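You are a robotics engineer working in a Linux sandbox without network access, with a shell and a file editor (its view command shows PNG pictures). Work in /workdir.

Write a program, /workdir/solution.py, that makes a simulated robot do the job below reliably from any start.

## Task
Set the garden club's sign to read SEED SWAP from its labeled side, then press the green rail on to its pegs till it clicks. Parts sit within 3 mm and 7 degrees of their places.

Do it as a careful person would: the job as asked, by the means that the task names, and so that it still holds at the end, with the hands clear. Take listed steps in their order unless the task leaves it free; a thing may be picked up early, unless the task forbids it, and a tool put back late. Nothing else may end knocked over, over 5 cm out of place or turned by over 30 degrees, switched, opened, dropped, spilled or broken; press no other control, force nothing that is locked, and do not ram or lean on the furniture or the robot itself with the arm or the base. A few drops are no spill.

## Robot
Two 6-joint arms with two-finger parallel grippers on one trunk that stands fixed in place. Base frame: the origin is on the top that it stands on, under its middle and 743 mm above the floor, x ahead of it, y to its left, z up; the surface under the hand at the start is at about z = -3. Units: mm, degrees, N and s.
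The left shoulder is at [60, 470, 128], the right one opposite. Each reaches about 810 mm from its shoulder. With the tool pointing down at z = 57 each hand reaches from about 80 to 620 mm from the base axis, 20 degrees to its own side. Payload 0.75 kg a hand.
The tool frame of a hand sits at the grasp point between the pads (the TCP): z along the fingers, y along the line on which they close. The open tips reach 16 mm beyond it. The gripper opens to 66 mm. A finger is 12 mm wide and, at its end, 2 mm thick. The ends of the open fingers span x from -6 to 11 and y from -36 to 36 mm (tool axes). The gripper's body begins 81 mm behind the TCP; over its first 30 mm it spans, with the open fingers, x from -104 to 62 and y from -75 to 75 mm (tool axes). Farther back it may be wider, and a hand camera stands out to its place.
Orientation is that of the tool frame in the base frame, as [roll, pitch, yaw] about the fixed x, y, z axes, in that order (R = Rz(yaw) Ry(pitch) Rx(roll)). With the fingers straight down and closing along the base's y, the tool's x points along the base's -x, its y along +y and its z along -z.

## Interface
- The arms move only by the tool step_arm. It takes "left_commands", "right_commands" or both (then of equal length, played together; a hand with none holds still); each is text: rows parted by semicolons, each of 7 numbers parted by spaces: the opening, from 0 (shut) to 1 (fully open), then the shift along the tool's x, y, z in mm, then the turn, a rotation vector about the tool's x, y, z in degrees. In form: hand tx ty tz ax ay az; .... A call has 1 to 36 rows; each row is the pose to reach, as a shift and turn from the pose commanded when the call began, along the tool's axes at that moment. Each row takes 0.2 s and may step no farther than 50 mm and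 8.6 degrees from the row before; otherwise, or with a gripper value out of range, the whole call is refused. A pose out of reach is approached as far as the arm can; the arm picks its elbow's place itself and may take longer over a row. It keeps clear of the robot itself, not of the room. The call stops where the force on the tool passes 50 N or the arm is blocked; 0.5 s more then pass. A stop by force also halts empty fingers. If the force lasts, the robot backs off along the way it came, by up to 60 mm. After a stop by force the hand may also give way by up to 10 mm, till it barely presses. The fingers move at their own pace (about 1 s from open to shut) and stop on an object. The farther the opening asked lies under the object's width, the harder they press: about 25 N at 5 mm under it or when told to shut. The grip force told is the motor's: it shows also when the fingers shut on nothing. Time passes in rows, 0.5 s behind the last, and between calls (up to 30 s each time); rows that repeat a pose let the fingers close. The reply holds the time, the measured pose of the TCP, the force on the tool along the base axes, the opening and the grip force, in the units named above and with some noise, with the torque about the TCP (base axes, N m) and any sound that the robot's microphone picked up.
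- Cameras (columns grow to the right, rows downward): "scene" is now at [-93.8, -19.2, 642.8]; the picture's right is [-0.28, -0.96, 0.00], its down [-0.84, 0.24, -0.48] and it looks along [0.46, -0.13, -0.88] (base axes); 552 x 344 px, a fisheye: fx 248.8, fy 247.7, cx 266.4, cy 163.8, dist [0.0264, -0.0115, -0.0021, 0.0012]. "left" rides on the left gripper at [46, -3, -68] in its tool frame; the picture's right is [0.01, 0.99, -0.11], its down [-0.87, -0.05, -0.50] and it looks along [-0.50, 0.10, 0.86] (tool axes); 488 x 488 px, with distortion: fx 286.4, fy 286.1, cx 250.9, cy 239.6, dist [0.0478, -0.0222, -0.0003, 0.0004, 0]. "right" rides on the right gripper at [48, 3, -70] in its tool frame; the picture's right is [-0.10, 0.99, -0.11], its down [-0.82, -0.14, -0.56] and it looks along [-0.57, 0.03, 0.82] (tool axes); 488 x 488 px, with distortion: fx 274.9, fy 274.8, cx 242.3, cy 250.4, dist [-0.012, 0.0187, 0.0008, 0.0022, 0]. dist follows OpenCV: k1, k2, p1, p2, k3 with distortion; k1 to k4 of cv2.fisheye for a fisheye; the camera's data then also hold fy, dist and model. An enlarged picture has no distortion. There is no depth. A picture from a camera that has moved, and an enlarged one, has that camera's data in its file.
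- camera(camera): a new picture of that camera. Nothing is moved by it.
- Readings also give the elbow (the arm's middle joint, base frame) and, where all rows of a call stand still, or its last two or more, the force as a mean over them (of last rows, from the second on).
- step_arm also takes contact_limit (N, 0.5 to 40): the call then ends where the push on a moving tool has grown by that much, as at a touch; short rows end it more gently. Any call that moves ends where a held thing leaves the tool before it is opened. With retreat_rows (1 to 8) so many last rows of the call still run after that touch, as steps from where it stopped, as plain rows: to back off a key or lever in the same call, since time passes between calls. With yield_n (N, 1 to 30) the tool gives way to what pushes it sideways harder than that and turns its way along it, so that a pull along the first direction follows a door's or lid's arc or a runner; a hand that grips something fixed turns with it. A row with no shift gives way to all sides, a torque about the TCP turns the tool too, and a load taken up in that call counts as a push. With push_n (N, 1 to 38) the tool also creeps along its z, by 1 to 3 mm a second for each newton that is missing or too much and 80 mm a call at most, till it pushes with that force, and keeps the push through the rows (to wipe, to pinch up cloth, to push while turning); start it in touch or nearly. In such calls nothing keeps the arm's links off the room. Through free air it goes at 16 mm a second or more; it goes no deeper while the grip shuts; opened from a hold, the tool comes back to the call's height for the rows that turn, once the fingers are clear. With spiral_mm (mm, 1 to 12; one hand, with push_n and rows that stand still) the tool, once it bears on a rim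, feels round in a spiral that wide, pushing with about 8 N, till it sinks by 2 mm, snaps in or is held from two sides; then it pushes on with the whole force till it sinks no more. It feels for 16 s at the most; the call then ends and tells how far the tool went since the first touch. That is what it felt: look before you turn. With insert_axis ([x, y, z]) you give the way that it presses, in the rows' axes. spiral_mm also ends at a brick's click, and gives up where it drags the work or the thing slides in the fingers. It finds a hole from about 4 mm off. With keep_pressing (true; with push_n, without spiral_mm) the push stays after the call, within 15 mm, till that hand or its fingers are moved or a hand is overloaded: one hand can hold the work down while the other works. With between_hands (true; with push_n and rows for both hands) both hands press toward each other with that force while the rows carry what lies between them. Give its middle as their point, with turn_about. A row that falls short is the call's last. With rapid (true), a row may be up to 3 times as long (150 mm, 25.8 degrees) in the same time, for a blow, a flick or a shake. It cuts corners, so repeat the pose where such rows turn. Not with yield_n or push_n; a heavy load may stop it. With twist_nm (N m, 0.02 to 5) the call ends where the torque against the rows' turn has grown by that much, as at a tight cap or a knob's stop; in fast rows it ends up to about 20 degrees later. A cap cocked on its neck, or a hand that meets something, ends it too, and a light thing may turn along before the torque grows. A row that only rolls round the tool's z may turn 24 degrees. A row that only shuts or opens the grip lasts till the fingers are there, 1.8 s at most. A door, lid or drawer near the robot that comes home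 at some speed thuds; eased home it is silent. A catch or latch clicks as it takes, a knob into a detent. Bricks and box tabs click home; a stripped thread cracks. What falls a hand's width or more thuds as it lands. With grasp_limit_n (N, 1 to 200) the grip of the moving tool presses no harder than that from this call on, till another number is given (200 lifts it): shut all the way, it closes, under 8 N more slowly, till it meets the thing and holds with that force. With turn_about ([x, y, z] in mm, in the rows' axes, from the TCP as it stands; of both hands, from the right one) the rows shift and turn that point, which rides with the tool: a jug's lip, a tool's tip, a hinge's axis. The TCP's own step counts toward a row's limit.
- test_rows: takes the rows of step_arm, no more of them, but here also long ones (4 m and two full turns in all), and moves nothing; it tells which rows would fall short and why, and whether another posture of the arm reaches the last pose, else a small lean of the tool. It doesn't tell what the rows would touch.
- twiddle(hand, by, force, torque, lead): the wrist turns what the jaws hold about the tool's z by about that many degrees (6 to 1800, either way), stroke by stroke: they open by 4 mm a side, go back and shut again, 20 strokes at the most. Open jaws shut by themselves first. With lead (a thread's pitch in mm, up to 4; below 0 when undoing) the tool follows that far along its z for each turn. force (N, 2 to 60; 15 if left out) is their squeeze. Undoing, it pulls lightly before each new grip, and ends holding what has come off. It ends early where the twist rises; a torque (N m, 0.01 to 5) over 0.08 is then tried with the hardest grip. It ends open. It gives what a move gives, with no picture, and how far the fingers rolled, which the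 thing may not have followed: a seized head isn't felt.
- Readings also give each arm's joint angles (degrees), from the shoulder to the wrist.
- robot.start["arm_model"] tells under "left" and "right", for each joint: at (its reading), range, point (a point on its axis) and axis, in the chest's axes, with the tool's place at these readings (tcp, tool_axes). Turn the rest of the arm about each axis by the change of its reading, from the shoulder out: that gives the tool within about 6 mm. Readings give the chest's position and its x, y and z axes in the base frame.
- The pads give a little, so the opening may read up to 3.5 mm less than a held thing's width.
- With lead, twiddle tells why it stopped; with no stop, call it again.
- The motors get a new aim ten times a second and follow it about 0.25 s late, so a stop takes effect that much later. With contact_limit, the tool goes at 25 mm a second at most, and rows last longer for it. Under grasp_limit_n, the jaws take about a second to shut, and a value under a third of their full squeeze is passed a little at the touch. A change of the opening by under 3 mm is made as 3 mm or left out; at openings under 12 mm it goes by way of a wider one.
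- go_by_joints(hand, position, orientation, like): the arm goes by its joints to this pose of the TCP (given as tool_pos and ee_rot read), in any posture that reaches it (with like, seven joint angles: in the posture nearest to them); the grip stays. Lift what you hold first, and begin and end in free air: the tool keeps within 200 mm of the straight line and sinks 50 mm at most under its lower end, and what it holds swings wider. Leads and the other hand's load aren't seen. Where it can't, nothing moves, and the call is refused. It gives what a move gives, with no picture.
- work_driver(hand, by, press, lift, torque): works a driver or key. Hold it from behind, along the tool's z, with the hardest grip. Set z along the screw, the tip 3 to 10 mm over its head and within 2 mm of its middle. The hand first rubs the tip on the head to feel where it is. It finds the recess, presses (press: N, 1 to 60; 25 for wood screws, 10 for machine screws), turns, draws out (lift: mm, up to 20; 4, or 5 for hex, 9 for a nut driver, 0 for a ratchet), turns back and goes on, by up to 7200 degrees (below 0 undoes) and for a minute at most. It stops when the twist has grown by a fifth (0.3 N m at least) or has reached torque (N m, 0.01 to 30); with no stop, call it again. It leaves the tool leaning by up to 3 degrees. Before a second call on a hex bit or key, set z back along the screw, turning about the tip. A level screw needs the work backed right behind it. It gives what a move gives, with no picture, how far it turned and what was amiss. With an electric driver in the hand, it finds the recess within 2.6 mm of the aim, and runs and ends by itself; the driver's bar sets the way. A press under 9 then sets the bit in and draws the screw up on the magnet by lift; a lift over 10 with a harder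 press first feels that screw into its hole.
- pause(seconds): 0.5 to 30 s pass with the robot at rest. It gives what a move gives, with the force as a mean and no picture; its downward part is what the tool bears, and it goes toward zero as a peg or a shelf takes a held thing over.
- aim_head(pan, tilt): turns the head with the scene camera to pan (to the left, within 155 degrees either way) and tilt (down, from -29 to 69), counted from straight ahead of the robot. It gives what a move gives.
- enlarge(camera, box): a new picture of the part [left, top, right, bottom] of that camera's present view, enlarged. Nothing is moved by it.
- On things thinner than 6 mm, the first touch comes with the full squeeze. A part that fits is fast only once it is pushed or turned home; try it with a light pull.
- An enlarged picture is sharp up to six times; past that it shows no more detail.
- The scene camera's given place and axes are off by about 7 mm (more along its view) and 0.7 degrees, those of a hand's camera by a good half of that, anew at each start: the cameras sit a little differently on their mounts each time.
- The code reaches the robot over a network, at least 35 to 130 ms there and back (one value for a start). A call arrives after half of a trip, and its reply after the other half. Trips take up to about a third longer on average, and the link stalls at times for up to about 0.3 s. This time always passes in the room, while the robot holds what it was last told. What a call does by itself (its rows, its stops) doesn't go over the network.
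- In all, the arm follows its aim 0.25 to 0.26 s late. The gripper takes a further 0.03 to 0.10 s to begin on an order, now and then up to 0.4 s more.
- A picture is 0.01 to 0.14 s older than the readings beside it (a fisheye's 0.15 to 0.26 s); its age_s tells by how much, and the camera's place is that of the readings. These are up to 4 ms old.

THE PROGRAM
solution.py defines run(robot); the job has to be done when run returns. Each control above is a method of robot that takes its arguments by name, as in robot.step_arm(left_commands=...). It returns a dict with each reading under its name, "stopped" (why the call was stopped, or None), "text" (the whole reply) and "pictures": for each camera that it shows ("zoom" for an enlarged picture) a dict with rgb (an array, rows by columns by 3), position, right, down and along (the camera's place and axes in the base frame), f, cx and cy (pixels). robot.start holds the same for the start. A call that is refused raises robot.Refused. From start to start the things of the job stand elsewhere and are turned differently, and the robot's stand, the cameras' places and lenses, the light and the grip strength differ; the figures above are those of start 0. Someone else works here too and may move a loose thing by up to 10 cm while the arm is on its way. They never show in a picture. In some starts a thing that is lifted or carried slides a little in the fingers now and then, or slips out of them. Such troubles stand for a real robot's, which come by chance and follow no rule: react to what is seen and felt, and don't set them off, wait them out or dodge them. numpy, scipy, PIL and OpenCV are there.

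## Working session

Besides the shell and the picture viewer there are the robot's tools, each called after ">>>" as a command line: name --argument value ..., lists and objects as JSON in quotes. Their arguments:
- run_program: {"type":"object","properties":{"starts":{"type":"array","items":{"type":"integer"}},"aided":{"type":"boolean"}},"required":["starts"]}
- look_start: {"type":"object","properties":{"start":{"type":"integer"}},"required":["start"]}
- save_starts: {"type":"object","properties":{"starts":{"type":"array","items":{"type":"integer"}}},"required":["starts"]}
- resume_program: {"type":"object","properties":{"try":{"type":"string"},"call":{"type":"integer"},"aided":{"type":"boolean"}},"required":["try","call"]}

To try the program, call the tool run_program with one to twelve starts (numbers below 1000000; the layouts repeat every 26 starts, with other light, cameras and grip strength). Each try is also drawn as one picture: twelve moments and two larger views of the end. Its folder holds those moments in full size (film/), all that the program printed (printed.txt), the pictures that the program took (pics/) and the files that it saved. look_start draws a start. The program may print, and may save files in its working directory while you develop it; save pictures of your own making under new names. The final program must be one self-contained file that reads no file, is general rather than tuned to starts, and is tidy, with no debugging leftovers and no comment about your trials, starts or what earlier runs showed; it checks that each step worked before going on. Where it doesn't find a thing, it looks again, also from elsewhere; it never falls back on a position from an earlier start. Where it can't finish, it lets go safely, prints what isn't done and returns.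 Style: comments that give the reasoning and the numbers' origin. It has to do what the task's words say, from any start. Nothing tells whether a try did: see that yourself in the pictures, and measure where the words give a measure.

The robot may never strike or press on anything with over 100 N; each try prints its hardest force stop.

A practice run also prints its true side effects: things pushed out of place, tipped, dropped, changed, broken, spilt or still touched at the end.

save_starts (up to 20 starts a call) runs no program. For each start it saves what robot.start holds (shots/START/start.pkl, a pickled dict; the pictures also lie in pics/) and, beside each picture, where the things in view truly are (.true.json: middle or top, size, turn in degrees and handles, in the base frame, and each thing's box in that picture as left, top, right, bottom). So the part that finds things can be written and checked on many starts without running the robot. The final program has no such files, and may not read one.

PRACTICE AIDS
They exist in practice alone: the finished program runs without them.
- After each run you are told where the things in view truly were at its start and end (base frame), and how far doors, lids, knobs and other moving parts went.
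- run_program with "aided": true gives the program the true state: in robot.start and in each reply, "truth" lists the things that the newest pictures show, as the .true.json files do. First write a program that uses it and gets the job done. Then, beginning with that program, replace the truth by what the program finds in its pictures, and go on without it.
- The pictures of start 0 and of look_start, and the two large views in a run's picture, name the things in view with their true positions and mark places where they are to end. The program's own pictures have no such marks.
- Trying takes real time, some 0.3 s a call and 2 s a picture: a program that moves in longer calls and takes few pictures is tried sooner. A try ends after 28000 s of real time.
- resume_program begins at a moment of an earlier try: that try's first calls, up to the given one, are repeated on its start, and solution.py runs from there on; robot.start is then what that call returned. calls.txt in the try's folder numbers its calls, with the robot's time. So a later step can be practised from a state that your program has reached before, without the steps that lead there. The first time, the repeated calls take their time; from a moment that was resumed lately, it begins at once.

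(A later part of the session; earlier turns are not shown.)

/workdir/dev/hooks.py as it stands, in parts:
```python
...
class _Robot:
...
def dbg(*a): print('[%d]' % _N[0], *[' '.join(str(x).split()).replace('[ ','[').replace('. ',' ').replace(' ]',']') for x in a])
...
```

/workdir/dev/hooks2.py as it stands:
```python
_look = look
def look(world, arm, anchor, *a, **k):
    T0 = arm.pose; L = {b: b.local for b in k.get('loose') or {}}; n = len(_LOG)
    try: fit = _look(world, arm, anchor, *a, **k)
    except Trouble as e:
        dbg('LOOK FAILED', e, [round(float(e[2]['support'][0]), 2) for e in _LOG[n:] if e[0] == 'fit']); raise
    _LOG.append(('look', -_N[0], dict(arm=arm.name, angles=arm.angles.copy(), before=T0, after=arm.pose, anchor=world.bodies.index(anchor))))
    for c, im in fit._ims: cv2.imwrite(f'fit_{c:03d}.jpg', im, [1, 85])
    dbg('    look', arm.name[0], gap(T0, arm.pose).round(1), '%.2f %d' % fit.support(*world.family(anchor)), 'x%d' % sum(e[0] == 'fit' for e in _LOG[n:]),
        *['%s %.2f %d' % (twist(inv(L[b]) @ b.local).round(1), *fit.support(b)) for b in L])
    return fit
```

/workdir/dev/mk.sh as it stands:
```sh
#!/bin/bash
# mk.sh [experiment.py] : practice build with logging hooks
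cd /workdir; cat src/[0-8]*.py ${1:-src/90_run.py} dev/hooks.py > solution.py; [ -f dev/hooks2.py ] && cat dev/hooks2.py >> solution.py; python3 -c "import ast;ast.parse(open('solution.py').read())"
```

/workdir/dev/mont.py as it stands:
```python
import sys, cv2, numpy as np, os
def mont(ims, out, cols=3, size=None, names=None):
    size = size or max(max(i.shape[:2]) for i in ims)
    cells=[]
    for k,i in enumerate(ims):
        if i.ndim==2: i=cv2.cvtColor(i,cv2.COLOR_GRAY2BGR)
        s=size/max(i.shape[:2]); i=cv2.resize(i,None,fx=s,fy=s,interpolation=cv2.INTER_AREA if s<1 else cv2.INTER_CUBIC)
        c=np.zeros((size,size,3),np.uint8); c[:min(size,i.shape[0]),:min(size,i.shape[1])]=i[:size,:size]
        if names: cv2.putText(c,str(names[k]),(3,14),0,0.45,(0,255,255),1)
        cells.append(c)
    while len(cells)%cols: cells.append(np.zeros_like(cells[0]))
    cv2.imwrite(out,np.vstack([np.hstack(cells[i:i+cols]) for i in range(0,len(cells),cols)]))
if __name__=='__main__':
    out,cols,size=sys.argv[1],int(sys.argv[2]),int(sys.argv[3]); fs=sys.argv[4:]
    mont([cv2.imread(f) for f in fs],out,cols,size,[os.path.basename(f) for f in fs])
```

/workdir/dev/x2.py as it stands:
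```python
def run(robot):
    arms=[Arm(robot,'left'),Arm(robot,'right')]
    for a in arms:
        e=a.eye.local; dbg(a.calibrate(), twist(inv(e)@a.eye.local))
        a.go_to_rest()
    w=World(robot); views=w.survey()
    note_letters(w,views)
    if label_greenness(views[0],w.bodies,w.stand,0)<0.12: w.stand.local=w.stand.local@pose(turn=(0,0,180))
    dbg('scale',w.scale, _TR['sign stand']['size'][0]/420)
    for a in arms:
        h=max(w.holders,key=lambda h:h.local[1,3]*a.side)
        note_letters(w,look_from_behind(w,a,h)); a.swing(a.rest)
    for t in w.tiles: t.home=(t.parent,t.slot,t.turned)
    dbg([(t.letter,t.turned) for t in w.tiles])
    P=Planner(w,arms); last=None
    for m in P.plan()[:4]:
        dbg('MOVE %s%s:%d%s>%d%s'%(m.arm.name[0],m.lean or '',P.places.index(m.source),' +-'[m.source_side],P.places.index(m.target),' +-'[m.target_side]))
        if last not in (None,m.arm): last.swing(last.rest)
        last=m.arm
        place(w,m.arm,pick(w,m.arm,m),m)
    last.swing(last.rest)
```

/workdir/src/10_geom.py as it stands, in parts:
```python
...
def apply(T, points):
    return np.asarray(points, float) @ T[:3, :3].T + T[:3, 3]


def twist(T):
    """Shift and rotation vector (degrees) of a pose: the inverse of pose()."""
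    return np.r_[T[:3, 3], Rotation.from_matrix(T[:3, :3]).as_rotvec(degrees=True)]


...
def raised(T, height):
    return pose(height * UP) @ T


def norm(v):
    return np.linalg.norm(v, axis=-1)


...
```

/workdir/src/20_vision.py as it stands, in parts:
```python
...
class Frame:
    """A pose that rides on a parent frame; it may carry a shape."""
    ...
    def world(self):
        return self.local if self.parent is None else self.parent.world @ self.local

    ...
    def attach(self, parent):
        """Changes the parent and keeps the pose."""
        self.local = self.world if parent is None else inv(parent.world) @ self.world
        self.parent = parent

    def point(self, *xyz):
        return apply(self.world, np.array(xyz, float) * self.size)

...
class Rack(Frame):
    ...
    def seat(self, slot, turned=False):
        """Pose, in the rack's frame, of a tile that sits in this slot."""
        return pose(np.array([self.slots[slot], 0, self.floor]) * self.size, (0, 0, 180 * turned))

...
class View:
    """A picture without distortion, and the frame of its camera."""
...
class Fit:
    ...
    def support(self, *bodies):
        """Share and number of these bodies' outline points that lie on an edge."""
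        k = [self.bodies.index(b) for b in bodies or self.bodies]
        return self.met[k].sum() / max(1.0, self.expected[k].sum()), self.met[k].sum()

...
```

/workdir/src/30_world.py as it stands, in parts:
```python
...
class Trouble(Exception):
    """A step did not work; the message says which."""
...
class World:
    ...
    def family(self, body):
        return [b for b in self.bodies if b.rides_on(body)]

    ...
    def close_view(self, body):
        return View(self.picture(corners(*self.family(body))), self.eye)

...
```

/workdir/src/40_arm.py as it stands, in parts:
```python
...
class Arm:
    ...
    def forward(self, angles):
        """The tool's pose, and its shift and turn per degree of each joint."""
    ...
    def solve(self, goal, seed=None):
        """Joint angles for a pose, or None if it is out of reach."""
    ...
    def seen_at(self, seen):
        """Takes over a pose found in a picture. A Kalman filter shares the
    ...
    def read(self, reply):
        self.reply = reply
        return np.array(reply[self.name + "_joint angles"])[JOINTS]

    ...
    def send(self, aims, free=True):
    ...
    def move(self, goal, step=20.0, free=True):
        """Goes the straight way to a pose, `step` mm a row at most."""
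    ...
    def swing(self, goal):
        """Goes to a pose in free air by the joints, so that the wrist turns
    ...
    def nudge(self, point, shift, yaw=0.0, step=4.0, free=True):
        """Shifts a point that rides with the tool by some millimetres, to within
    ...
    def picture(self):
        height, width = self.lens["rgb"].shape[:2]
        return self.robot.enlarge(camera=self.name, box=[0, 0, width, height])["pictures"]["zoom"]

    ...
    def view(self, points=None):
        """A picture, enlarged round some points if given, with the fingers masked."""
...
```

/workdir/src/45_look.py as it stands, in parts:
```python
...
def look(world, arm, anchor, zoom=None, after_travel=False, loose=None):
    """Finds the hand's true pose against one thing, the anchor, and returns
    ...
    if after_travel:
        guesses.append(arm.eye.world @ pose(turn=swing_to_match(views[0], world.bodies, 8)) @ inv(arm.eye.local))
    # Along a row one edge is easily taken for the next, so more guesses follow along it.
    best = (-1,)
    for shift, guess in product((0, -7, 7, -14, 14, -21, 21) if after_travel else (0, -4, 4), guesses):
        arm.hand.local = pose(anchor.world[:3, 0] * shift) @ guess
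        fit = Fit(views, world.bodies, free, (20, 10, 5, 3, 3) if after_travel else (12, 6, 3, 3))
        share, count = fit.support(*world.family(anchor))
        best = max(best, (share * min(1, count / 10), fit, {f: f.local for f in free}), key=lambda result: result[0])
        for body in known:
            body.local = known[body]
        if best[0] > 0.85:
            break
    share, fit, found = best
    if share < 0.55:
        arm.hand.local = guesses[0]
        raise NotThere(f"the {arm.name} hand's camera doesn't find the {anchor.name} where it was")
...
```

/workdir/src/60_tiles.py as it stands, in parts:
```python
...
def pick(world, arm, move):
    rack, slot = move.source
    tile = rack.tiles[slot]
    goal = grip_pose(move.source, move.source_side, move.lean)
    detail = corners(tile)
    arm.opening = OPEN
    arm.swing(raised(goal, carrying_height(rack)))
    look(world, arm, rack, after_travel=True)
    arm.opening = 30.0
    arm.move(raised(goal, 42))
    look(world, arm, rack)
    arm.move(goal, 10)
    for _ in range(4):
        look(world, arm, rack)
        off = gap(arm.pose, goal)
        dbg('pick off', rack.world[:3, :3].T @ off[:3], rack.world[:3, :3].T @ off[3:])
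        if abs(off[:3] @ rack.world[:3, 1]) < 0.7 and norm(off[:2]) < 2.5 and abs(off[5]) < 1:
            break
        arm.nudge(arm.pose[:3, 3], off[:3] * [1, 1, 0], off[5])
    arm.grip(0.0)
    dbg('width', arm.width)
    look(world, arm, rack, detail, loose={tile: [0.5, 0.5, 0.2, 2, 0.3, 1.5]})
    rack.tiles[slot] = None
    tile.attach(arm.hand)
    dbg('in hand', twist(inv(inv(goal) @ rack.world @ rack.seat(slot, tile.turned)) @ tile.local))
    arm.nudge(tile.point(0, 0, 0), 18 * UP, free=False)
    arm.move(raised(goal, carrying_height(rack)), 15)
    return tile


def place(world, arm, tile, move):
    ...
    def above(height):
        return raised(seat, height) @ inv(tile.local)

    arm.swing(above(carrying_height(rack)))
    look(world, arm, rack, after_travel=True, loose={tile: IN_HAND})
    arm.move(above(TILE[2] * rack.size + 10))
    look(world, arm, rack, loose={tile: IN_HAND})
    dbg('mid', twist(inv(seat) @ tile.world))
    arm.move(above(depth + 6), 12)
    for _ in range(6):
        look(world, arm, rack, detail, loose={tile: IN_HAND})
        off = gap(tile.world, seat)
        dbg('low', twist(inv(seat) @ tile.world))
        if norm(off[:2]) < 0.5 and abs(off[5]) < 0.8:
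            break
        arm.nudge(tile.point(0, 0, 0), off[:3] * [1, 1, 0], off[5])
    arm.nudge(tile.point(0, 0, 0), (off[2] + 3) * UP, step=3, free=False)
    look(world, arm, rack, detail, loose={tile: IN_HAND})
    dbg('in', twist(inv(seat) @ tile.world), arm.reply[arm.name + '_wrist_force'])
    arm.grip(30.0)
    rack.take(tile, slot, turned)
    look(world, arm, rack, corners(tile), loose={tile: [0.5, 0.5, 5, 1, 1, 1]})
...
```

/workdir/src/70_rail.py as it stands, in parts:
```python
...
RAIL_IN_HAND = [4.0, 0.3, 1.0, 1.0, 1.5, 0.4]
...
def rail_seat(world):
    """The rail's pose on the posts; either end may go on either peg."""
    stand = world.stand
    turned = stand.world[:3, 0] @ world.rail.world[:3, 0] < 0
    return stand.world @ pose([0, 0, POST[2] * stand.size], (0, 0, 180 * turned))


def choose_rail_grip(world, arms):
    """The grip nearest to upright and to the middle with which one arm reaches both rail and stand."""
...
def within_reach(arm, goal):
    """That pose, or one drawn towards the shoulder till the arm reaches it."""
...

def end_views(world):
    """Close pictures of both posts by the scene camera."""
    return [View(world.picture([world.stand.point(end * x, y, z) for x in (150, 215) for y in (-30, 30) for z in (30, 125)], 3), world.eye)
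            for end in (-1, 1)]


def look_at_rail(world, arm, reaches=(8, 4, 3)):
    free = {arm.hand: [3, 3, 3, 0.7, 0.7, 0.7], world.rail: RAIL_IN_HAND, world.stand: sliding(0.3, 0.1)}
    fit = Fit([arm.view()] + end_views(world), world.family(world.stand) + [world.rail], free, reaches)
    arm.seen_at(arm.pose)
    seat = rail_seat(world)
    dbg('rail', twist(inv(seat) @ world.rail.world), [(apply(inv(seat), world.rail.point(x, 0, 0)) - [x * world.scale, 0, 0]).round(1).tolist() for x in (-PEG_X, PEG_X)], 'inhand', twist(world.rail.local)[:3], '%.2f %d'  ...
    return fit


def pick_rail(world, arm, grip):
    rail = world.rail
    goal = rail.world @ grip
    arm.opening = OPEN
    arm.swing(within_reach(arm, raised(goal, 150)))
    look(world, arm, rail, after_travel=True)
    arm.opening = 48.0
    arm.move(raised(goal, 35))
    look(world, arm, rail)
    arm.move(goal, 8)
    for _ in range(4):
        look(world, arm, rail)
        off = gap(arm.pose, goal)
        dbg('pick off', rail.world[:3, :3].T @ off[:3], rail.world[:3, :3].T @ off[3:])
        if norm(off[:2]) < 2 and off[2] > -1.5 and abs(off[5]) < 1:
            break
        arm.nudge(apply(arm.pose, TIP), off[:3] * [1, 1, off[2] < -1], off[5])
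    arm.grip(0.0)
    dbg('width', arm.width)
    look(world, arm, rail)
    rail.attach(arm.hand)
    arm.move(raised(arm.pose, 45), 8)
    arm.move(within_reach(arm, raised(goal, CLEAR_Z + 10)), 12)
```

View /workdir/tmp/b.png

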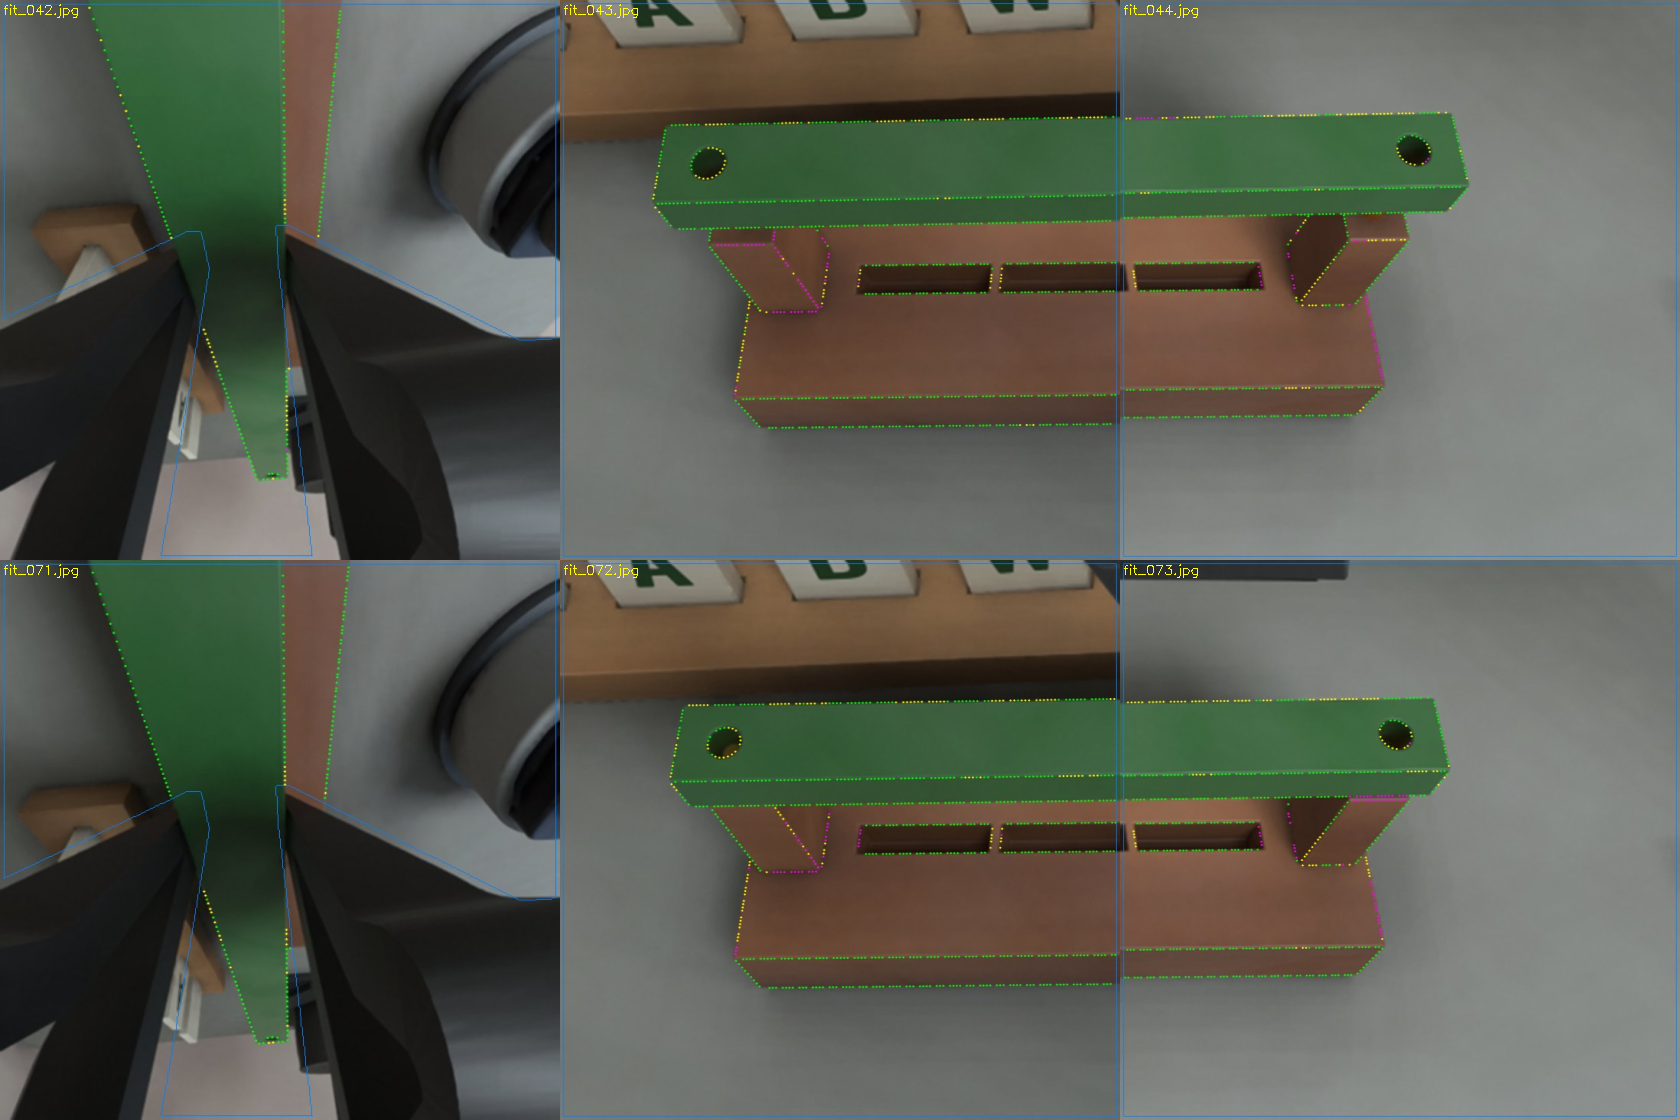

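```bash
cd /workdir && python3 - <<'E'
p='src/70_rail.py'; s=open(p).read()
a=s.index("def end_views"); b=s.index("def pick_rail")
s=s[:a]+'''def end_views(world):
    """Close pictures of both posts by the scene camera. Enlargements agree
    with each other only to about 0.05 degrees, so each gets a frame of its own."""
    around = [[world.stand.point(end * x, y, z) for x in (150, 215) for y in (-30, 30) for z in (30, 125)] for end in (-1, 1)]
    views = [View(world.picture(points, 3), Frame(parent=world.eye)) for points in around]
    return views, {view.frame: [0, 0, 0, 0.08, 0.08, 0.05] for view in views}


def hole_offsets(world):
    """Where the lower ends of the two holes are, counted from the feet of their pegs."""
    holes = np.array([[-PEG_X, 0, 0], [PEG_X, 0, 0]]) * world.scale
    return apply(inv(rail_seat(world)) @ world.rail.world, holes) - holes


def look_at_rail(world, arm, reaches=(15, 8, 4, 3)):
    """The hand's camera tells the held rail's height and slope, the scene camera where its ends are."""
    views, free = end_views(world)
    free.update({arm.hand: [3, 3, 3, 0.7, 0.7, 0.7], world.rail: RAIL_IN_HAND})
    fit = Fit([arm.view()] + views, world.family(world.stand) + [world.rail], free, reaches)
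    arm.seen_at(arm.pose)
    dbg('rail', twist(inv(rail_seat(world)) @ world.rail.world), hole_offsets(world).round(1).tolist(), 'inhand', twist(world.rail.local)[:3], '%.2f %d' % fit.support(world.rail), '%.2f %d' % fit.support(world.stand), arm.reply[arm.name + '_wrist_force'])
    return fit


'''+s[b:]+'''def lower_rail(world, arm):
    rail = world.rail
    peg = (PEG_TOP - POST[2]) * world.scale

    def above(height):
        return raised(rail_seat(world), height) @ inv(rail.local)

    arm.swing(above(45))
    look(world, arm, world.stand, after_travel=True)
    look_at_rail(world, arm, (30, 15, 8, 4, 3))
    arm.move(above(peg + 9), 8)
    for _ in range(25):
        look_at_rail(world, arm)
        holes, off = hole_offsets(world), gap(rail.world, rail_seat(world))
        caught = holes[:, 2] < peg - 4
        if caught.all():
            return
        if norm(holes[~caught, :2]).max() < 1.3:
            arm.nudge(rail.point(0, 0, 0), -max(3.0, holes[:, 2].min() - peg + 3) * UP, step=2.5, free=False)
        else:
            arm.nudge(rail.point(0, 0, 0), off[:3] * [1, 1, 0], off[5], free=holes[:, 2].min() > peg)
    raise Trouble("the rail didn't go on to both pegs")


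def press_rail(world, arm):
    for _ in range(14):
        arm.send([arm.solve(raised(arm.forward(arm.aim)[0], -z), arm.aim) for z in (2, 4, 4)], free=False)
        force = arm.reply[arm.name + "_wrist_force"]
        dbg('press', force)
        if force[2] > 34:
            break
    look_at_rail(world, arm)
    arm.send(list(np.linspace(arm.aim, arm.angles, 5)), free=False)
    arm.grip(OPEN)
    arm.move(within_reach(arm, raised(arm.pose, 70)), 12)


'''
open(p,'w').write(s)
p='src/60_tiles.py'; s=open(p).read()
s=s.replace('''    look(world, arm, rack, detail, loose={tile: [0.5, 0.5, 0.2, 2, 0.3, 1.5]})
    rack.tiles[slot] = None
    tile.attach(arm.hand)
''','''    rack.tiles[slot] = None
    tile.attach(arm.hand)
    look(world, arm, rack, detail, loose={tile: [0.7, 0.7, 0.3, 0.5, 0.5, 1]})
''')
s=s.replace("depth + 6","depth + 7").replace("if norm(off[:2]) < 0.5 and","if np.all(np.abs(off[:3] @ seat[:3, :2]) < [0.7, 0.5]) and")
open(p,'w').write(s)
p='src/45_look.py'; s=open(p).read()
s=s.replace("count / 10","count / 5")
open(p,'w').write(s)
p='dev/x2.py'; s=open(p).read()
s=s.replace("[:4]","")+'''    Fit([w.close_view(w.stand)],w.family(w.stand),{w.eye:[7,7,7,.7,.7,.7]})
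    arm,grip=choose_rail_grip(w,arms)
    pick_rail(w,arm,grip); lower_rail(w,arm); press_rail(w,arm); arm.swing(arm.rest)
'''
open(p,'w').write(s)
E
cat >> dev/hooks2.py <<'E'
# truth watch: report things that move on their own
_LAST = {}
_getattr = _Robot.__getattr__
def _ga(s, n):
    f = _getattr(s, n)
    def call(**k):
        r = f(**k)
        for t in r.get('truth', []):
            if 'tile' in t['name'] or (t['name'] == 'top rail' and t['centre'][2] > 14): continue
            key = t['name'] + (str(t['centre'][1] > 0) if 'holder' in t['name'] else '')
            v = np.array([*t['centre'], t['yaw']])
            if key in _LAST and np.abs(v - _LAST[key]).max() > 1.5: dbg('TRUTH MOVED', key, _LAST[key], v); _LAST[key] = v
            _LAST.setdefault(key, v)
        return r
    return call
_Robot.__getattr__ = _ga
E
dev/mk.sh dev/x2.py
```

```text
(no output)
```

>>> run_program --starts '[1,2,4,8]' --aided true

```text
start 1: the program ran to its end; ended at 511 s after 470 calls; force stops 0; side effects: none; picture: runs/010_start1/film.png
truly, at the start (base frame, mm): sign stand middle [239.0, -270.0, 41.0], turned -86.0 degrees; letter p tile middle [348.0, -260.0, 35.0], turned 93.0 degrees; letter e tile middle [257.0, 109.0, 35.0], turned 95.0 degrees; letter s tile middle [356.0, -366.0, 35.0], turned 93.0 degrees; letter w tile middle [242.0, 267.0, 35.0], turned -85.0 degrees; letter d tile middle [262.0, 57.0, 35.0], turned -84.0 degrees; letter s tile middle [341.0, -155.0, 35.0], turned 94.0 degrees; letter a tile middle [352.0, -313.0, 35.0], turned 94.0 degrees; letter e tile middle [247.0, 215.0, 35.0], turned 96.0 degrees; top rail middle [478.0, -162.0, 6.0], turned 101.0 degrees; letter r tile middle [344.0, -208.0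, 35.0], turned -86.0 degrees; letter b tile middle [252.0, 162.0, 35.0], turned -85.0 degrees; letter holder middle [252.0, 162.0, 7.0], turned -85.0 degrees; letter holder middle [348.0, -260.0, 7.0], turned -86.0 degrees
truly, at the end (base frame, mm): sign stand middle [239.0, -270.0, 41.0], turned -86.0 degrees; letter p tile middle [251.0, -419.0, 43.0], turned -86.0 degrees; letter e tile middle [234.0, -199.0, 43.0], turned -86.0 degrees; letter s tile middle [241.0, -301.0, 43.0], turned -86.0 degrees; letter w tile middle [244.0, -341.0, 43.0], turned -86.0 degrees; letter d tile middle [238.0, -250.0, 42.0], turned -86.0 degrees; letter s tile middle [228.0, -120.0, 43.0], turned -86.0 degrees; letter a tile middle [248.0, -380.0, 43.0], turned -86.0 degrees; letter e tile middle [231.0, -160.0, 43.0], turned -86.0 degrees; top rail middle [239.0, -270.0, 82.0], turned 94.0 degrees; letter holder middle [343.0, -263.0, 7.0], turned -86.0 degrees; letter r tile middle [340.0, -210.0, 35.0], turned -87.0 degrees; letter b tile middle [246.0, 158.0, 35.0], turned -84.0 degrees; letter holder middle [245.0, 158.0, 7.0], turned -84.0 degrees
                                                                                                                                                                                                                                                                                                                                                                                                                                                                                                                                                                                                                                                                                                                                                                                                                                                                                                                                                                                                                                                                                                                                                                                                                                                                              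                                                                                                                                                                                                                                                                                                                                                                                                                                                                                                                                                                                                                                                                                                                                                                                                                                                                                                                                                                                                                                                                                                                                                                                                                                                                                                                    .

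start 2: the program ran to its end; ended at 430 s after 368 calls; force stops 0; side effects: none; picture: runs/010_start2/film.png
truly, at the start (base frame, mm): sign stand middle [147.0, -14.0, 37.0], turned -87.0 degrees; letter p tile middle [295.0, 168.0, 30.0], turned -87.0 degrees; letter e tile middle [300.0, -111.0, 30.0], turned 104.0 degrees; letter s tile middle [299.0, 113.0, 30.0], turned -86.0 degrees; letter w tile middle [282.0, 331.0, 30.0], turned 92.0 degrees; letter d tile middle [340.0, -269.0, 30.0], turned -76.0 degrees; letter s tile middle [353.0, -322.0, 30.0], turned 103.0 degrees; letter a tile middle [287.0, 276.0, 30.0], turned -86.0 degrees; letter e tile middle [327.0, -217.0, 30.0], turned -76.0 degrees; top rail middle [402.0, -80.0, 0.0], turned 99.0 degrees; letter r tile middle [313.0, -164.0, 30.0], turned -76.0 degrees; letter holder middle [327.0, -217.0, 1.0], turned -76.0 degrees; letter b tile middle [291.0, 222.0, 30.0], turned -86.0 degrees; letter holder middle [291.0, 222.0, 1.0], turned -86.0 degrees
truly, at the end (base frame, mm): sign stand middle [146.0, -16.0, 37.0], turned -87.0 degrees; letter p tile middle [155.0, -170.0, 38.0], turned -86.0 degrees; letter e tile middle [140.0, 98.0, 38.0], turned -87.0 degrees; letter s tile middle [138.0, 139.0, 38.0], turned -87.0 degrees; letter w tile middle [150.0, -88.0, 38.0], turned -87.0 degrees; letter d tile middle [144.0, 16.0, 38.0], turned -87.0 degrees; letter s tile middle [148.0, -48.0, 38.0], turned -87.0 degrees; letter a tile middle [153.0, -129.0, 38.0], turned -87.0 degrees; letter e tile middle [142.0, 57.0, 38.0], turned -87.0 degrees; top rail middle [146.0, -16.0, 80.0], turned 93.0 degrees; letter b tile middle [289.0, 223.0, 30.0], turned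 -86.0 degrees; letter holder middle [322.0, -220.0, 1.0], turned -76.0 degrees; letter holder middle [289.0, 223.0, 1.0], turned -86.0 degrees; letter r tile middle [309.0, -168.0, 30.0], turned -76.0 degrees
                                                                                                                                                                                                                                                                                                                                                                                                                                                                                                                                                                                                                                                                                                                                                                                                                                                                                                                                                                                                                                                                                                                                                                                                                                                                                                                                                                                                                                                                                                                                                                                                                                                                                                                                                                                                                                                                                                                                                                                                                                                                                                                                                                                                                                                                              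                                                                                                                                                                                                                                                                                                                    .

start 4: the program ran to its end; ended at 123 s after 101 calls; force stops 0; side effects: none; picture: runs/010_start4/film.png
truly, at the start (base frame, mm): sign stand middle [160.0, 29.0, 42.0], turned -89.0 degrees; letter p tile middle [284.0, 152.0, 36.0], turned 98.0 degrees; letter e tile middle [319.0, -232.0, 36.0], turned 77.0 degrees; letter s tile middle [261.0, 312.0, 36.0], turned -82.0 degrees; letter w tile middle [276.0, 205.0, 36.0], turned -82.0 degrees; letter d tile middle [254.0, 365.0, 36.0], turned -81.0 degrees; letter s tile middle [330.0, -180.0, 36.0], turned 76.0 degrees; letter a tile middle [352.0, -74.0, 36.0], turned -102.0 degrees; letter e tile middle [308.0, -285.0, 36.0], turned 78.0 degrees; top rail middle [481.0, 225.0, 6.0], turned 79.0 degrees; letter r tile middle [341.0, -127.0, 36.0], turned -102.0 degrees; letter holder middle [330.0, -180.0, 7.0], turned -102.0 degrees; letter b tile middle [269.0, 259.0, 36.0], turned -82.0 degrees; letter holder middle [269.0, 259.0, 7.0], turned -82.0 degrees
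truly, at the end (base frame, mm): sign stand middle [160.0, 29.0, 42.0], turned -89.0 degrees; letter p tile middle [163.0, -92.0, 42.0], turned 91.0 degrees; letter e tile middle [159.0, 101.0, 44.0], turned -89.0 degrees; letter w tile middle [275.0, 209.0, 36.0], turned -82.0 degrees; letter s tile middle [330.0, -180.0, 36.0], turned 76.0 degrees; letter a tile middle [352.0, -75.0, 36.0], turned -102.0 degrees; letter e tile middle [307.0, -285.0, 36.0], turned 78.0 degrees; top rail middle [481.0, 225.0, 6.0], turned 79.0 degrees; letter r tile middle [341.0, -128.0, 36.0], turned -102.0 degrees; letter holder middle [329.0, -180.0, 7.0], turned -102.0 degrees; letter holder middle [268.0, 262.0, 7.0], turned -82.0 degrees
                                                                                                                                                                                                                                                                                                                                                                                                                                                                                                                                                                                                                                                                                                                                                                                                                                                                                                                                                                                                                                                                                                                                                                                                                                                                                                                                                                                                                                                                                                                                                                                                                                                                                                                           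                                                                                                                                                                                                                                                                                                                                                                                                                                                                                                                                                                                                                                                                                                                                                                                                                                                                       .

start 8: the program ran to its end; ended at 283 s after 266 calls; force stops 0; side effects: sign e1 is still touched; picture: runs/010_start8/film.png
truly, at the start (base frame, mm): sign stand middle [148.0, -49.0, 40.0], turned 91.0 degrees; letter p tile middle [295.0, 249.0, 34.0], turned 92.0 degrees; letter e tile middle [297.0, 194.0, 34.0], turned 92.0 degrees; letter s tile middle [302.0, 83.0, 34.0], turned 92.0 degrees; letter w tile middle [315.0, -172.0, 34.0], turned 86.0 degrees; letter d tile middle [312.0, -282.0, 34.0], turned -92.0 degrees; letter s tile middle [310.0, -337.0, 34.0], turned -92.0 degrees; letter a tile middle [304.0, 28.0, 34.0], turned 95.0 degrees; letter e tile middle [309.0, -392.0, 34.0], turned 88.0 degrees; top rail middle [394.0, -55.0, 3.0], turned 89.0 degrees; letter holder middle [312.0, -282.0, 4.0], turned -92.0 degrees; letter r tile middle [313.0, -227.0, 34.0], turned -92.0 degrees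; letter b tile middle [300.0, 139.0, 34.0], turned -88.0 degrees; letter holder middle [300.0, 139.0, 4.0], turned -88.0 degrees
truly, at the end (base frame, mm): sign stand middle [148.0, -49.0, 40.0], turned 91.0 degrees; letter p tile middle [145.0, 108.0, 42.0], turned 91.0 degrees; letter e tile middle [145.0, -125.0, 55.0], turned 92.0 degrees; letter s tile middle [147.0, -16.0, 42.0], turned 90.0 degrees; letter w tile middle [147.0, 25.0, 42.0], turned 91.0 degrees; letter d tile middle [308.0, -284.0, 34.0], turned -91.0 degrees; letter s tile middle [152.0, -205.0, 42.0], turned 91.0 degrees; letter a tile middle [146.0, 67.0, 42.0], turned 91.0 degrees; letter e tile middle [151.0, -164.0, 42.0], turned 91.0 degrees; top rail middle [394.0, -55.0, 3.0], turned 89.0 degrees; letter r tile middle [309.0, -229.0, 34.0], turned -91.0 degrees; letter holder middle [308.0, -284.0, 4.0], turned -91.0 degrees
                                                                                                                                                                                                                                                                                                                                                                                                                                                                                                                                                                                                                                                                                                                                                                                                                                                                                                                                                                                                                                                                                                                                                                                                                                                                                                                                                                                                                                                                                                                              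                                                                                                                                                                                                                                                                                                                                                                                                                                                                                                                                                                                                                                                                                                                                                                                                                                                                                                                                                                                                                                                                    .
```

```bash
cd /workdir; for f in runs/010_start*/printed.txt; do echo $f; grep -E "MOVE|CRASH|FAIL|STOP|>>|seated|scale|rail grip" $f | cut -c1-200; done
```

```text
runs/010_start1/printed.txt
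[11] scale 0.9429293619239407 0.9428571428571428
[19] MOVE r22:16+>2-
[32] TRUTH MOVED letter holderTrue [252 162 7 -85.] [252 160 7 -85.]
[61] seated [-1.8 0.09 0.15 -0.23 -0.39 -0.12]
[62] MOVE r12:17+>3+
[104] seated [-0.27 0.36 -0.43 -0.36 -0.63 0.53]
[105] MOVE l:13+>17+
[118] TRUTH MOVED letter holderTrue [252 160 7 -85.] [250 162 7 -84.]
[132] seated [-1.33 -0.4 -0.23 1.22 -0.23 0.39]
[133] MOVE r12:17+>5+
[162] seated [-0.74 -0.11 -0.1 0.6 0.18 -0.11]
[163] MOVE r:11->6+
[194] seated [-0.42 -0.16 -0.3 -1.53 0.29 -0.08]
[195] MOVE r:12+>4-
[207] TRUTH MOVED letter holderFalse [348 -260 7 -86.] [346 -261 7 -87.]
[227] seated [-0.2 -0.27 0 0.06 0.23 0.03]
[228] MOVE r-12:10->7+
[266] seated [-0.22 0.46 -0.91 -0.56 -0.22 -0.49]
[267] MOVE l:14+>17+
[285] TRUTH MOVED letter holderTrue [250 162 7 -84.] [247 165 7 -84.]
[314] seated [0.19 -0.21 -0.33 -0.58 0.04 0.8]
[315] MOVE r12:17+>1-
[326] TRUTH MOVED letter holderTrue [247 165 7 -84.] [246 162 7 -84.]
[327] TRUTH MOVED letter holderTrue [246 162 7 -84.] [245 158 7 -84.]
[343] seated [0.41 -0.22 0.27 -0.57 0.22 0.06]
[344] MOVE r:8+>0-
[354] TRUTH MOVED letter holderFalse [346 -261 7 -87.] [343 -263 7 -86.]
[384] seated [0.54 -0.01 0.16 0.14 -0.26 0.44]
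[387] rail grip right (0, 1, 0)
[401] TRUTH MOVED top rail [478 -162 6 101.] [475 -162 6 101.]
  [451] >> heard: snap
runs/010_start2/printed.txt
[11] scale 0.9696513560433787 0.9714285714285714
[19] MOVE r12:13->1+
[29] TRUTH MOVED letter holderFalse [327 -217 1 -76.] [325 -219 1 -75.]
[46] seated [0.14 0.06 0.41 0.12 -0.45 0.04]
[47] MOVE l22:9->6-
[58] TRUTH MOVED letter holderTrue [291 222 1 -86.] [289 222 1 -85.]
[88] seated [-0.08 0.25 0.5 0.02 -0.01 -0.04]
[89] MOVE l12:8+>5-
[113] seated [-0.58 -0.22 0.45 -0.09 0.14 -0.58]
[114] MOVE r:17+>4-
[125] TRUTH MOVED letter holderFalse [325 -219 1 -75.] [323 -220 1 -76.]
[155] seated [-0.13 -0.22 0.42 -0.37 0.41 -0.05]
[156] MOVE l:11->3-
[197] seated [-0.02 -0.26 0.25 -0.27 0.41 0.02]
[198] MOVE r:3+>7+
[214] TRUTH MOVED sign stand [147 -14 37 -87.] [146 -16 37 -87.]
[230] seated [-0.06 -0.13 0.37 0.02 0.04 0.31]
[231] MOVE r:15+>2+
[255] seated [-0.68 0.04 0.24 0.04 0.22 -0.32]
[256] MOVE r:16+>3+
[283] seated [-0.2 -0.25 0.22 0.03 0.34 -0.24]
[284] MOVE l:12->0-
[315] seated [-0.03 0.19 0.2 0.04 -0.06 0.11]
[318] rail grip right (0, 1, 0)
[327] TRUTH MOVED top rail [402 -80 0 99.] [404 -79 0 99.]
runs/010_start4/printed.txt
[11] scale 0.9786976673265572 0.9595238095238096
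[19] MOVE r12:11->2+
[59] seated [-0.78 -0.05 0.11 0.37 -0.23 0.32]
[60] MOVE l22:17+>7-
[71] TRUTH MOVED letter holderTrue [269 259 7 -82.] [268 262 7 -82.]
[101] LOOK FAILED the left hand's camera doesn't find the stand where it was [0.5, 0.47, 0.52]
CRASH NotThere("the left hand's camera doesn't find the stand where it was") [('run', 1327), ('run', 1271), ('place', 1120), ('look', 1334), ('look', 941)]
runs/010_start8/printed.txt
[11] scale 0.9647087943535958 0.9857142857142858
[19] MOVE r:16+>0+
[29] TRUTH MOVED letter holderFalse [312 -282 4 -92.] [310 -282 4 -92.]
[46] seated [-0.49 0 -0.41 0.21 0.34 0.34]
[47] MOVE l:12->6+
[82] seated [-0.47 -0.13 0.24 -0.23 0.08 -0.33]
[83] MOVE r:17->1+
[124] seated [-0.72 0.08 -0.67 0.37 0.18 0.31]
[125] MOVE l:8->7+
[159] seated [-0.3 0 0.1 -0.02 0.6 -0.11]
[160] MOVE l:11->4+
[190] seated [-0.5 -0.05 0.1 -0.33 0.2 -0.94]
[191] MOVE r:13+>5-
[204] TRUTH MOVED letter holderFalse [310 -282 4 -92.] [308 -284 4 -91.]
[224] seated [0.25 -0.75 -0.04 -0.33 -0.72 0.31]
[225] MOVE l22:9->2+
[236] TRUTH MOVED letter holderTrue [300 139 4 -88.] [297 140 4 -87.]
[266] LOOK FAILED the left hand's camera doesn't find the stand where it was [0.52, 0.55, 0.46]
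CRASH NotThere("the left hand's camera doesn't find the stand where it was") [('run', 1327), ('run', 1271), ('place', 1120), ('look', 1334), ('look', 941)]
```

```bash
cd /workdir; sed -n '/rail grip/,$p' runs/010_start2/printed.txt | cut -c1-170; echo; sed -n '/rail grip/,$p' runs/010_start1/printed.txt | grep -E "rail|press|heard" | cut -c1-170; echo; sed -n '/^\[60\]/,$p' runs/010_start4/printed.txt | cut -c1-150; echo;  sed -n '/^\[236\]/,$p' runs/010_start8/printed.txt | cut -c1-150
```

```text
[318] rail grip right (0, 1, 0)
[320] look r [-3.5 -2.7 1.2 -0.2 0.2 -0.1] 1.00 20 x1
[322] look r [-0.7 -4.8 2.9 -0.3 -0.3 -0.1] 0.99 20 x1
[324] look r [0.8 -0.5 -1.5 1.1 0.2 0] 0.98 9 x1
[324] pick off [-1.38 -1.53 1] [-0.15 -1.02 -0.01]
[326] look r [-0 -0.5 0.8 0.1 0.1 0] 0.97 9 x1
[326] pick off [-1.85 -0.69 0.82] [0.09 -1.02 -0.21]
[327] TRUTH MOVED top rail [402 -80 0 99.] [404 -79 0 99.]
[327] width 20.5
[328] look r [-1.7 -0.1 0 0.3 0.1 -0.1] 0.96 9 x1
[332] look r [1.7 3.4 -1.8 -0.8 0.2 0.1] 1.00 12 x1
[335] rail [-2.38 1.48 42.76 -0.45 -0.31 0.2] [[-2.4, 0.8, 41.7], [-2.4, 2.1, 43.8]] inhand [2.6 -0.22 18.94] 0.96 87 0.97 62 [3.0, 16.8, 0.6]
[339] rail [0.11 0.14 19.59 -0.02 -0.02 0.08] [[0.1, -0.1, 19.5], [0.1, 0.4, 19.7]] inhand [3.7 -0.29 18.81] 0.96 86 0.97 63 [1.2, 1.5, 4.6]
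[343] rail [0.34 0.06 7.93 -0.38 -0.53 -0.16] [[0.3, 0.6, 6.2], [0.3, -0.5, 9.7]] inhand [4.27 -0.29 18.76] 0.89 79 0.98 56 [-0.2, -2.5, 2.6]
[347] rail [0.36 -0.03 4 -0.6 -0.7 -0.18] [[0.4, 0.6, 1.7], [0.3, -0.6, 6.3]] inhand [4.5 -0.28 18.78] 0.82 72 0.98 55 [-1.3, -7.2, -0.4]
[348] press [0.8, 2.6, 3.9]
[349] press [0.0, 2.0, 4.1]
[350] press [0.0, -1.2, 12.1]
[351] press [0.7, 3.3, 15.4]
[352] press [0.2, -0.4, 16.0]
[353] press [0.3, -0.9, 15.5]
[354] press [0.9, 2.1, 10.7]
[355] press [1.4, 2.1, 12.6]
[356] press [1.1, 1.6, 15.4]
[357] press [0.8, 2.9, 12.6]
[358] press [0.0, 2.6, 13.9]
[359] press [0.4, 1.9, 13.4]
[360] press [1.0, 4.3, 13.9]
[361] press [0.3, 3.2, 13.4]
[364] rail [-7.99 2.6 -34.34 -0.77 1.22 -0.35] [[-7.9, 3.8, -30.3], [-8.0, 1.4, -38.4]] inhand [2.23 -0.41 18.43] 0.05 2 0.48 44 [0.3, 3.2, 13.4]
cpu 33 s                                                                                                                                                                  

[387] rail grip right (0, 1, 0)
[401] TRUTH MOVED top rail [478 -162 6 101.] [475 -162 6 101.]
[409] rail [-12.45 -9.72 51 0.35 -1.58 0.35] [[-12.4, -10.8, 45.9], [-12.5, -8.6, 56.1]] inhand [13.28 0.26 18.45] 0.63 59 0.87 59 [6.3, 7.5, 1.5]
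[413] rail [5.37 0.44 18.02 0.69 1.66 1.23] [[5.5, -3.6, 23.4], [5.2, 4.5, 12.6]] inhand [16.99 0.1 18.41] 0.73 67 0.81 51 [0.3, 0.7, 3.6]
[417] rail [1.78 -1.49 16.99 0.89 2.16 0.07] [[1.9, -1.8, 24.0], [1.7, -1.2, 10.0]] inhand [16.17 0.01 18.33] 0.95 87 0.88 52 [-0.7, -0.3, 2.0]
[421] rail [0.34 -0.5 16.82 1.13 2.55 0.07] [[0.5, -0.8, 25.1], [0.2, -0.2, 8.5]] inhand [14.9 0.02 18.53] 0.97 90 0.92 52 [-0.4, -1.0, 2.1]
[425] rail [0.12 -0.34 14.32 0.95 2.36 0.08] [[0.3, -0.7, 22.0], [-0.0, -0.0, 6.7]] inhand [14.02 -0.01 18.48] 0.95 89 0.88 50 [-1.6, -1.2, 1.5]
[429] rail [-0.13 -0.03 12.18 0.87 2.26 0.09] [[0.0, -0.4, 19.5], [-0.3, 0.3, 4.9]] inhand [13.61 -0.03 18.43] 0.98 91 0.93 50 [0.0, 0.3, 3.1]
[433] rail [-0.19 0.49 10.08 0.82 2.09 0.02] [[-0.1, 0.4, 16.9], [-0.3, 0.6, 3.3]] inhand [13.24 -0.03 18.46] 0.97 89 0.90 48 [-0.6, -0.7, 3.8]
[437] rail [-0.14 1.63 7.95 0.8 1.92 -0.28] [[-0.0, 2.5, 14.2], [-0.2, 0.8, 1.7]] inhand [13.16 -0.03 18.5] 0.96 90 0.90 49 [-0.8, -1.2, 4.6]
[441] rail [0.01 0.77 6.9 0.32 1.81 -0.02] [[0.1, 0.8, 12.8], [-0.1, 0.7, 1.0]] inhand [13.27 -0.11 18.4] 0.99 91 0.89 48 [-1.4, -0.4, -0.1]
[445] rail [-0.16 0.79 3.96 0.13 1.41 -0.01] [[-0.1, 0.8, 8.5], [-0.2, 0.8, -0.6]] inhand [12.86 -0.1 18.44] 0.98 89 0.90 49 [-3.0, -2.5, 2.1]
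[449] rail [-0.27 1.49 2.59 0.23 0.92 -0.22] [[-0.2, 2.2, 5.6], [-0.3, 0.8, -0.4]] inhand [12.72 -0.11 18.34] 0.96 90 0.90 50 [-1.7, -2.2, 3.9]
[450] press [-1.9, -3.4, 3.7]
  [451] >> heard: snap
[451] press [-4.1, -5.5, 16.0]
[452] press [-7.4, -6.3, 25.3]
[453] press [-8.2, -9.8, 24.5]
[454] press [-8.1, -7.7, 23.9]
[455] press [-5.1, -2.6, 18.4]
[456] press [-6.3, -3.5, 21.5]
[457] press [-8.3, -5.9, 25.9]
[458] press [-6.9, -3.6, 21.7]
[459] press [-8.0, -2.0, 22.0]
[460] press [-6.5, -3.1, 23.9]
[461] press [-6.8, -2.4, 23.5]
[462] press [-6.7, -1.5, 23.3]
[463] press [-5.7, -0.4, 22.7]
[466] rail [-12.8 7.49 -45.74 0.43 1.07 -0.24] [[-12.8, 8.3, -42.3], [-12.8, 6.7, -49.2]] inhand [9.1 -0.2 18.23] 0.06 3 0.31 30 [-5.7, -0.4, 22.7]

[60] MOVE l22:17+>7-
[63] look l [-3.5 -2.1 0.8 -0.7 -0.4 -0] 0.99 87 x1
[65] look l [-0.2 -0.1 -0.9 -0 -0.1 0.2] 0.97 90 x1
[67] look l [0.8 -0.7 0.2 0.1 -0.3 0.1] 0.91 69 x1
[67] pick off [-0.68 -0.56 -0.35] [-0.38 -0.15 -0.29]
[68] width 6.5
[70] look l [-0.1 0.9 0.8 -0.2 -0.2 -0.1] 0.92 60 x1 [-0.3 -0 -0.3 0.4 0.1 0.1] 0.91 20
[70] in hand [-0.09 0.25 0.33 0.63 0.25 -0.21]
[71] TRUTH MOVED letter holderTrue [269 259 7 -82.] [268 262 7 -82.]
[74] look l [0.1 -7.3 5.6 0.4 0.9 0] 0.96 27 x1 [0.6 -0.2 -0.2 -0.2 2.1 0.2] 0.99 19
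[76] look l [0.4 2.1 -2.6 -0.2 0.1 -0.3] 1.00 31 x1 [0.1 -0.2 -0.1 -0.3 -1.1 0.2] 1.00 19
[76] mid [-1.94 1.01 63.27 -0.34 -0.44 -0.25]
[79] look l [-0.5 0.3 -0.6 -0.4 0.3 -0.1] 0.93 65 x1 [-0.2 0.1 1.4 0.1 -2.4 -0.2] 0.93 32
[79] low [-1.81 1.24 19.24 -0.1 -2.75 -0.21]
[82] look l [0.2 1.1 -0.9 0.3 0.1 -0.1] 0.94 58 x1 [-0 0 0.1 0 -0.1 0] 0.88 30
[82] low [-2.33 0.62 16.62 -0.11 -2.47 -0.2]
[85] look l [-0.6 0.8 -1.4 0.3 -0 -0] 0.81 53 x3 [-0 0 0.1 -0 0 0] 0.91 31
[85] low [-1.27 -0.92 16.48 0.13 -2.53 -0.16]
[88] look l [0.1 0.5 -1.3 0 0.1 0.1] 0.85 53 x1 [-0 0 0 0 0 -0.] 0.91 31
[88] low [1.87 0.24 17.54 0.09 -3.31 0.11]
[91] look l [-0.5 0.6 -0.5 0.1 0.3 0] 0.77 51 x3 [0 -0 -0.1 -0 -0.1 0] 0.89 30
[91] low [-2.48 -0.74 16.06 -0.26 -2.37 0.05]
[94] look l [-0.5 0.9 -1.2 0.3 0 -0] 0.83 52 x3 [-0 0 0.1 0 -0 0] 0.90 31
[94] low [-1.79 -0.14 16.4 -0.05 -2.48 0.07]
[98] look l [-0.4 -0.5 1.8 -0 0 -0.2] 0.92 53 x1 [-0.8 0 -1.2 0 1.4 -0] 0.99 24
[98] in [4.34 0.85 13.74 0.31 -2.26 -0.17] [-3.5, 13.7, 8.8]
[101] LOOK FAILED the left hand's camera doesn't find the stand where it was [0.5, 0.47, 0.52]
CRASH NotThere("the left hand's camera doesn't find the stand where it was") [('run', 1327), ('run', 1271), ('place', 1120), ('look', 1334), ('look', 
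cpu 16 s                                                                                                                                              

[236] TRUTH MOVED letter holderTrue [300 139 4 -88.] [297 140 4 -87.]
[239] look l [-1.9 7.4 -4.6 -0.4 -0.7 -0.3] 1.00 20 x1 [-0 0 -0.5 0.1 -0.6 -0.3] 1.00 8
[241] look l [-1 -1.8 -1.3 -0 -0.1 -0.2] 0.95 18 x1 [-0.2 -0 -0.3 -0 0.4 -0] 1.00 9
[241] mid [-0.24 1.66 68 -0.16 -0.04 -0.35]
[244] look l [-1.8 -3.8 -0.1 0.3 -0.9 0.1] 0.65 19 x3 [-0 -0.1 1 -0.1 0.4 0.2] 1.00 34
[244] low [-4.07 1.25 20.08 -0.98 0.01 0.24]
[247] look l [-0 4.7 -1.6 0.4 -0.2 0.1] 0.96 23 x3 [0.1 -0 0.2 0 -0.2 0] 1.00 35
[247] low [7.79 1.95 14.37 -0.59 -2.26 0.21]
[250] look l [1 0.3 -1 0 0.3 0.1] 0.85 26 x3 [0.1 0 0.2 0.1 -0.1 -0] 1.00 25
[250] low [-0.28 -0.61 16.73 -0.66 -0.54 0.13]
[253] look l [1 0.6 -1 0.1 0.1 0.1] 0.84 27 x3 [-0 0 0 -0 0 -0.] 1.00 28
[253] low [0.7 -0.73 15.73 -0.54 -0.73 0.09]
[256] look l [1.2 -1.2 -0.4 -0.2 -0.1 0.1] 0.83 25 x3 [0 -0 -0 -0 -0 -0.] 1.00 25
[256] low [-2.22 -1.48 16.22 -0.77 -0.29 0.03]
[259] look l [1.2 3.2 -0.6 -0.1 -0.1 0.1] 0.89 33 x3 [-0 -0 -0 0 -0 -0.] 1.00 30
[259] low [1.9 -1.23 15.94 -0.72 -0.5 0.01]
[263] look l [1.4 0.1 1.2 -0.3 0 0.2] 0.97 33 x1 [0.1 -0 0.1 -0 -0 0] 1.00 25
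[263] in [-3.6 -2.02 14.22 -0.75 0.68 0.46] [-2.1, 9.3, 8.2]
[266] LOOK FAILED the left hand's camera doesn't find the stand where it was [0.52, 0.55, 0.46]
CRASH NotThere("the left hand's camera doesn't find the stand where it was") [('run', 1327), ('run', 1271), ('place', 1120), ('look', 1334), ('look', 
cpu 27 s                                                                                                                                              
```

```bash
cd /workdir && python3 dev/mont.py tmp/b.png 4 470 runs/010_start4/fit_{097,098,100,101}.jpg runs/010_start8/fit_{262,263,265,266}.jpg
```

```text
(no output)
```

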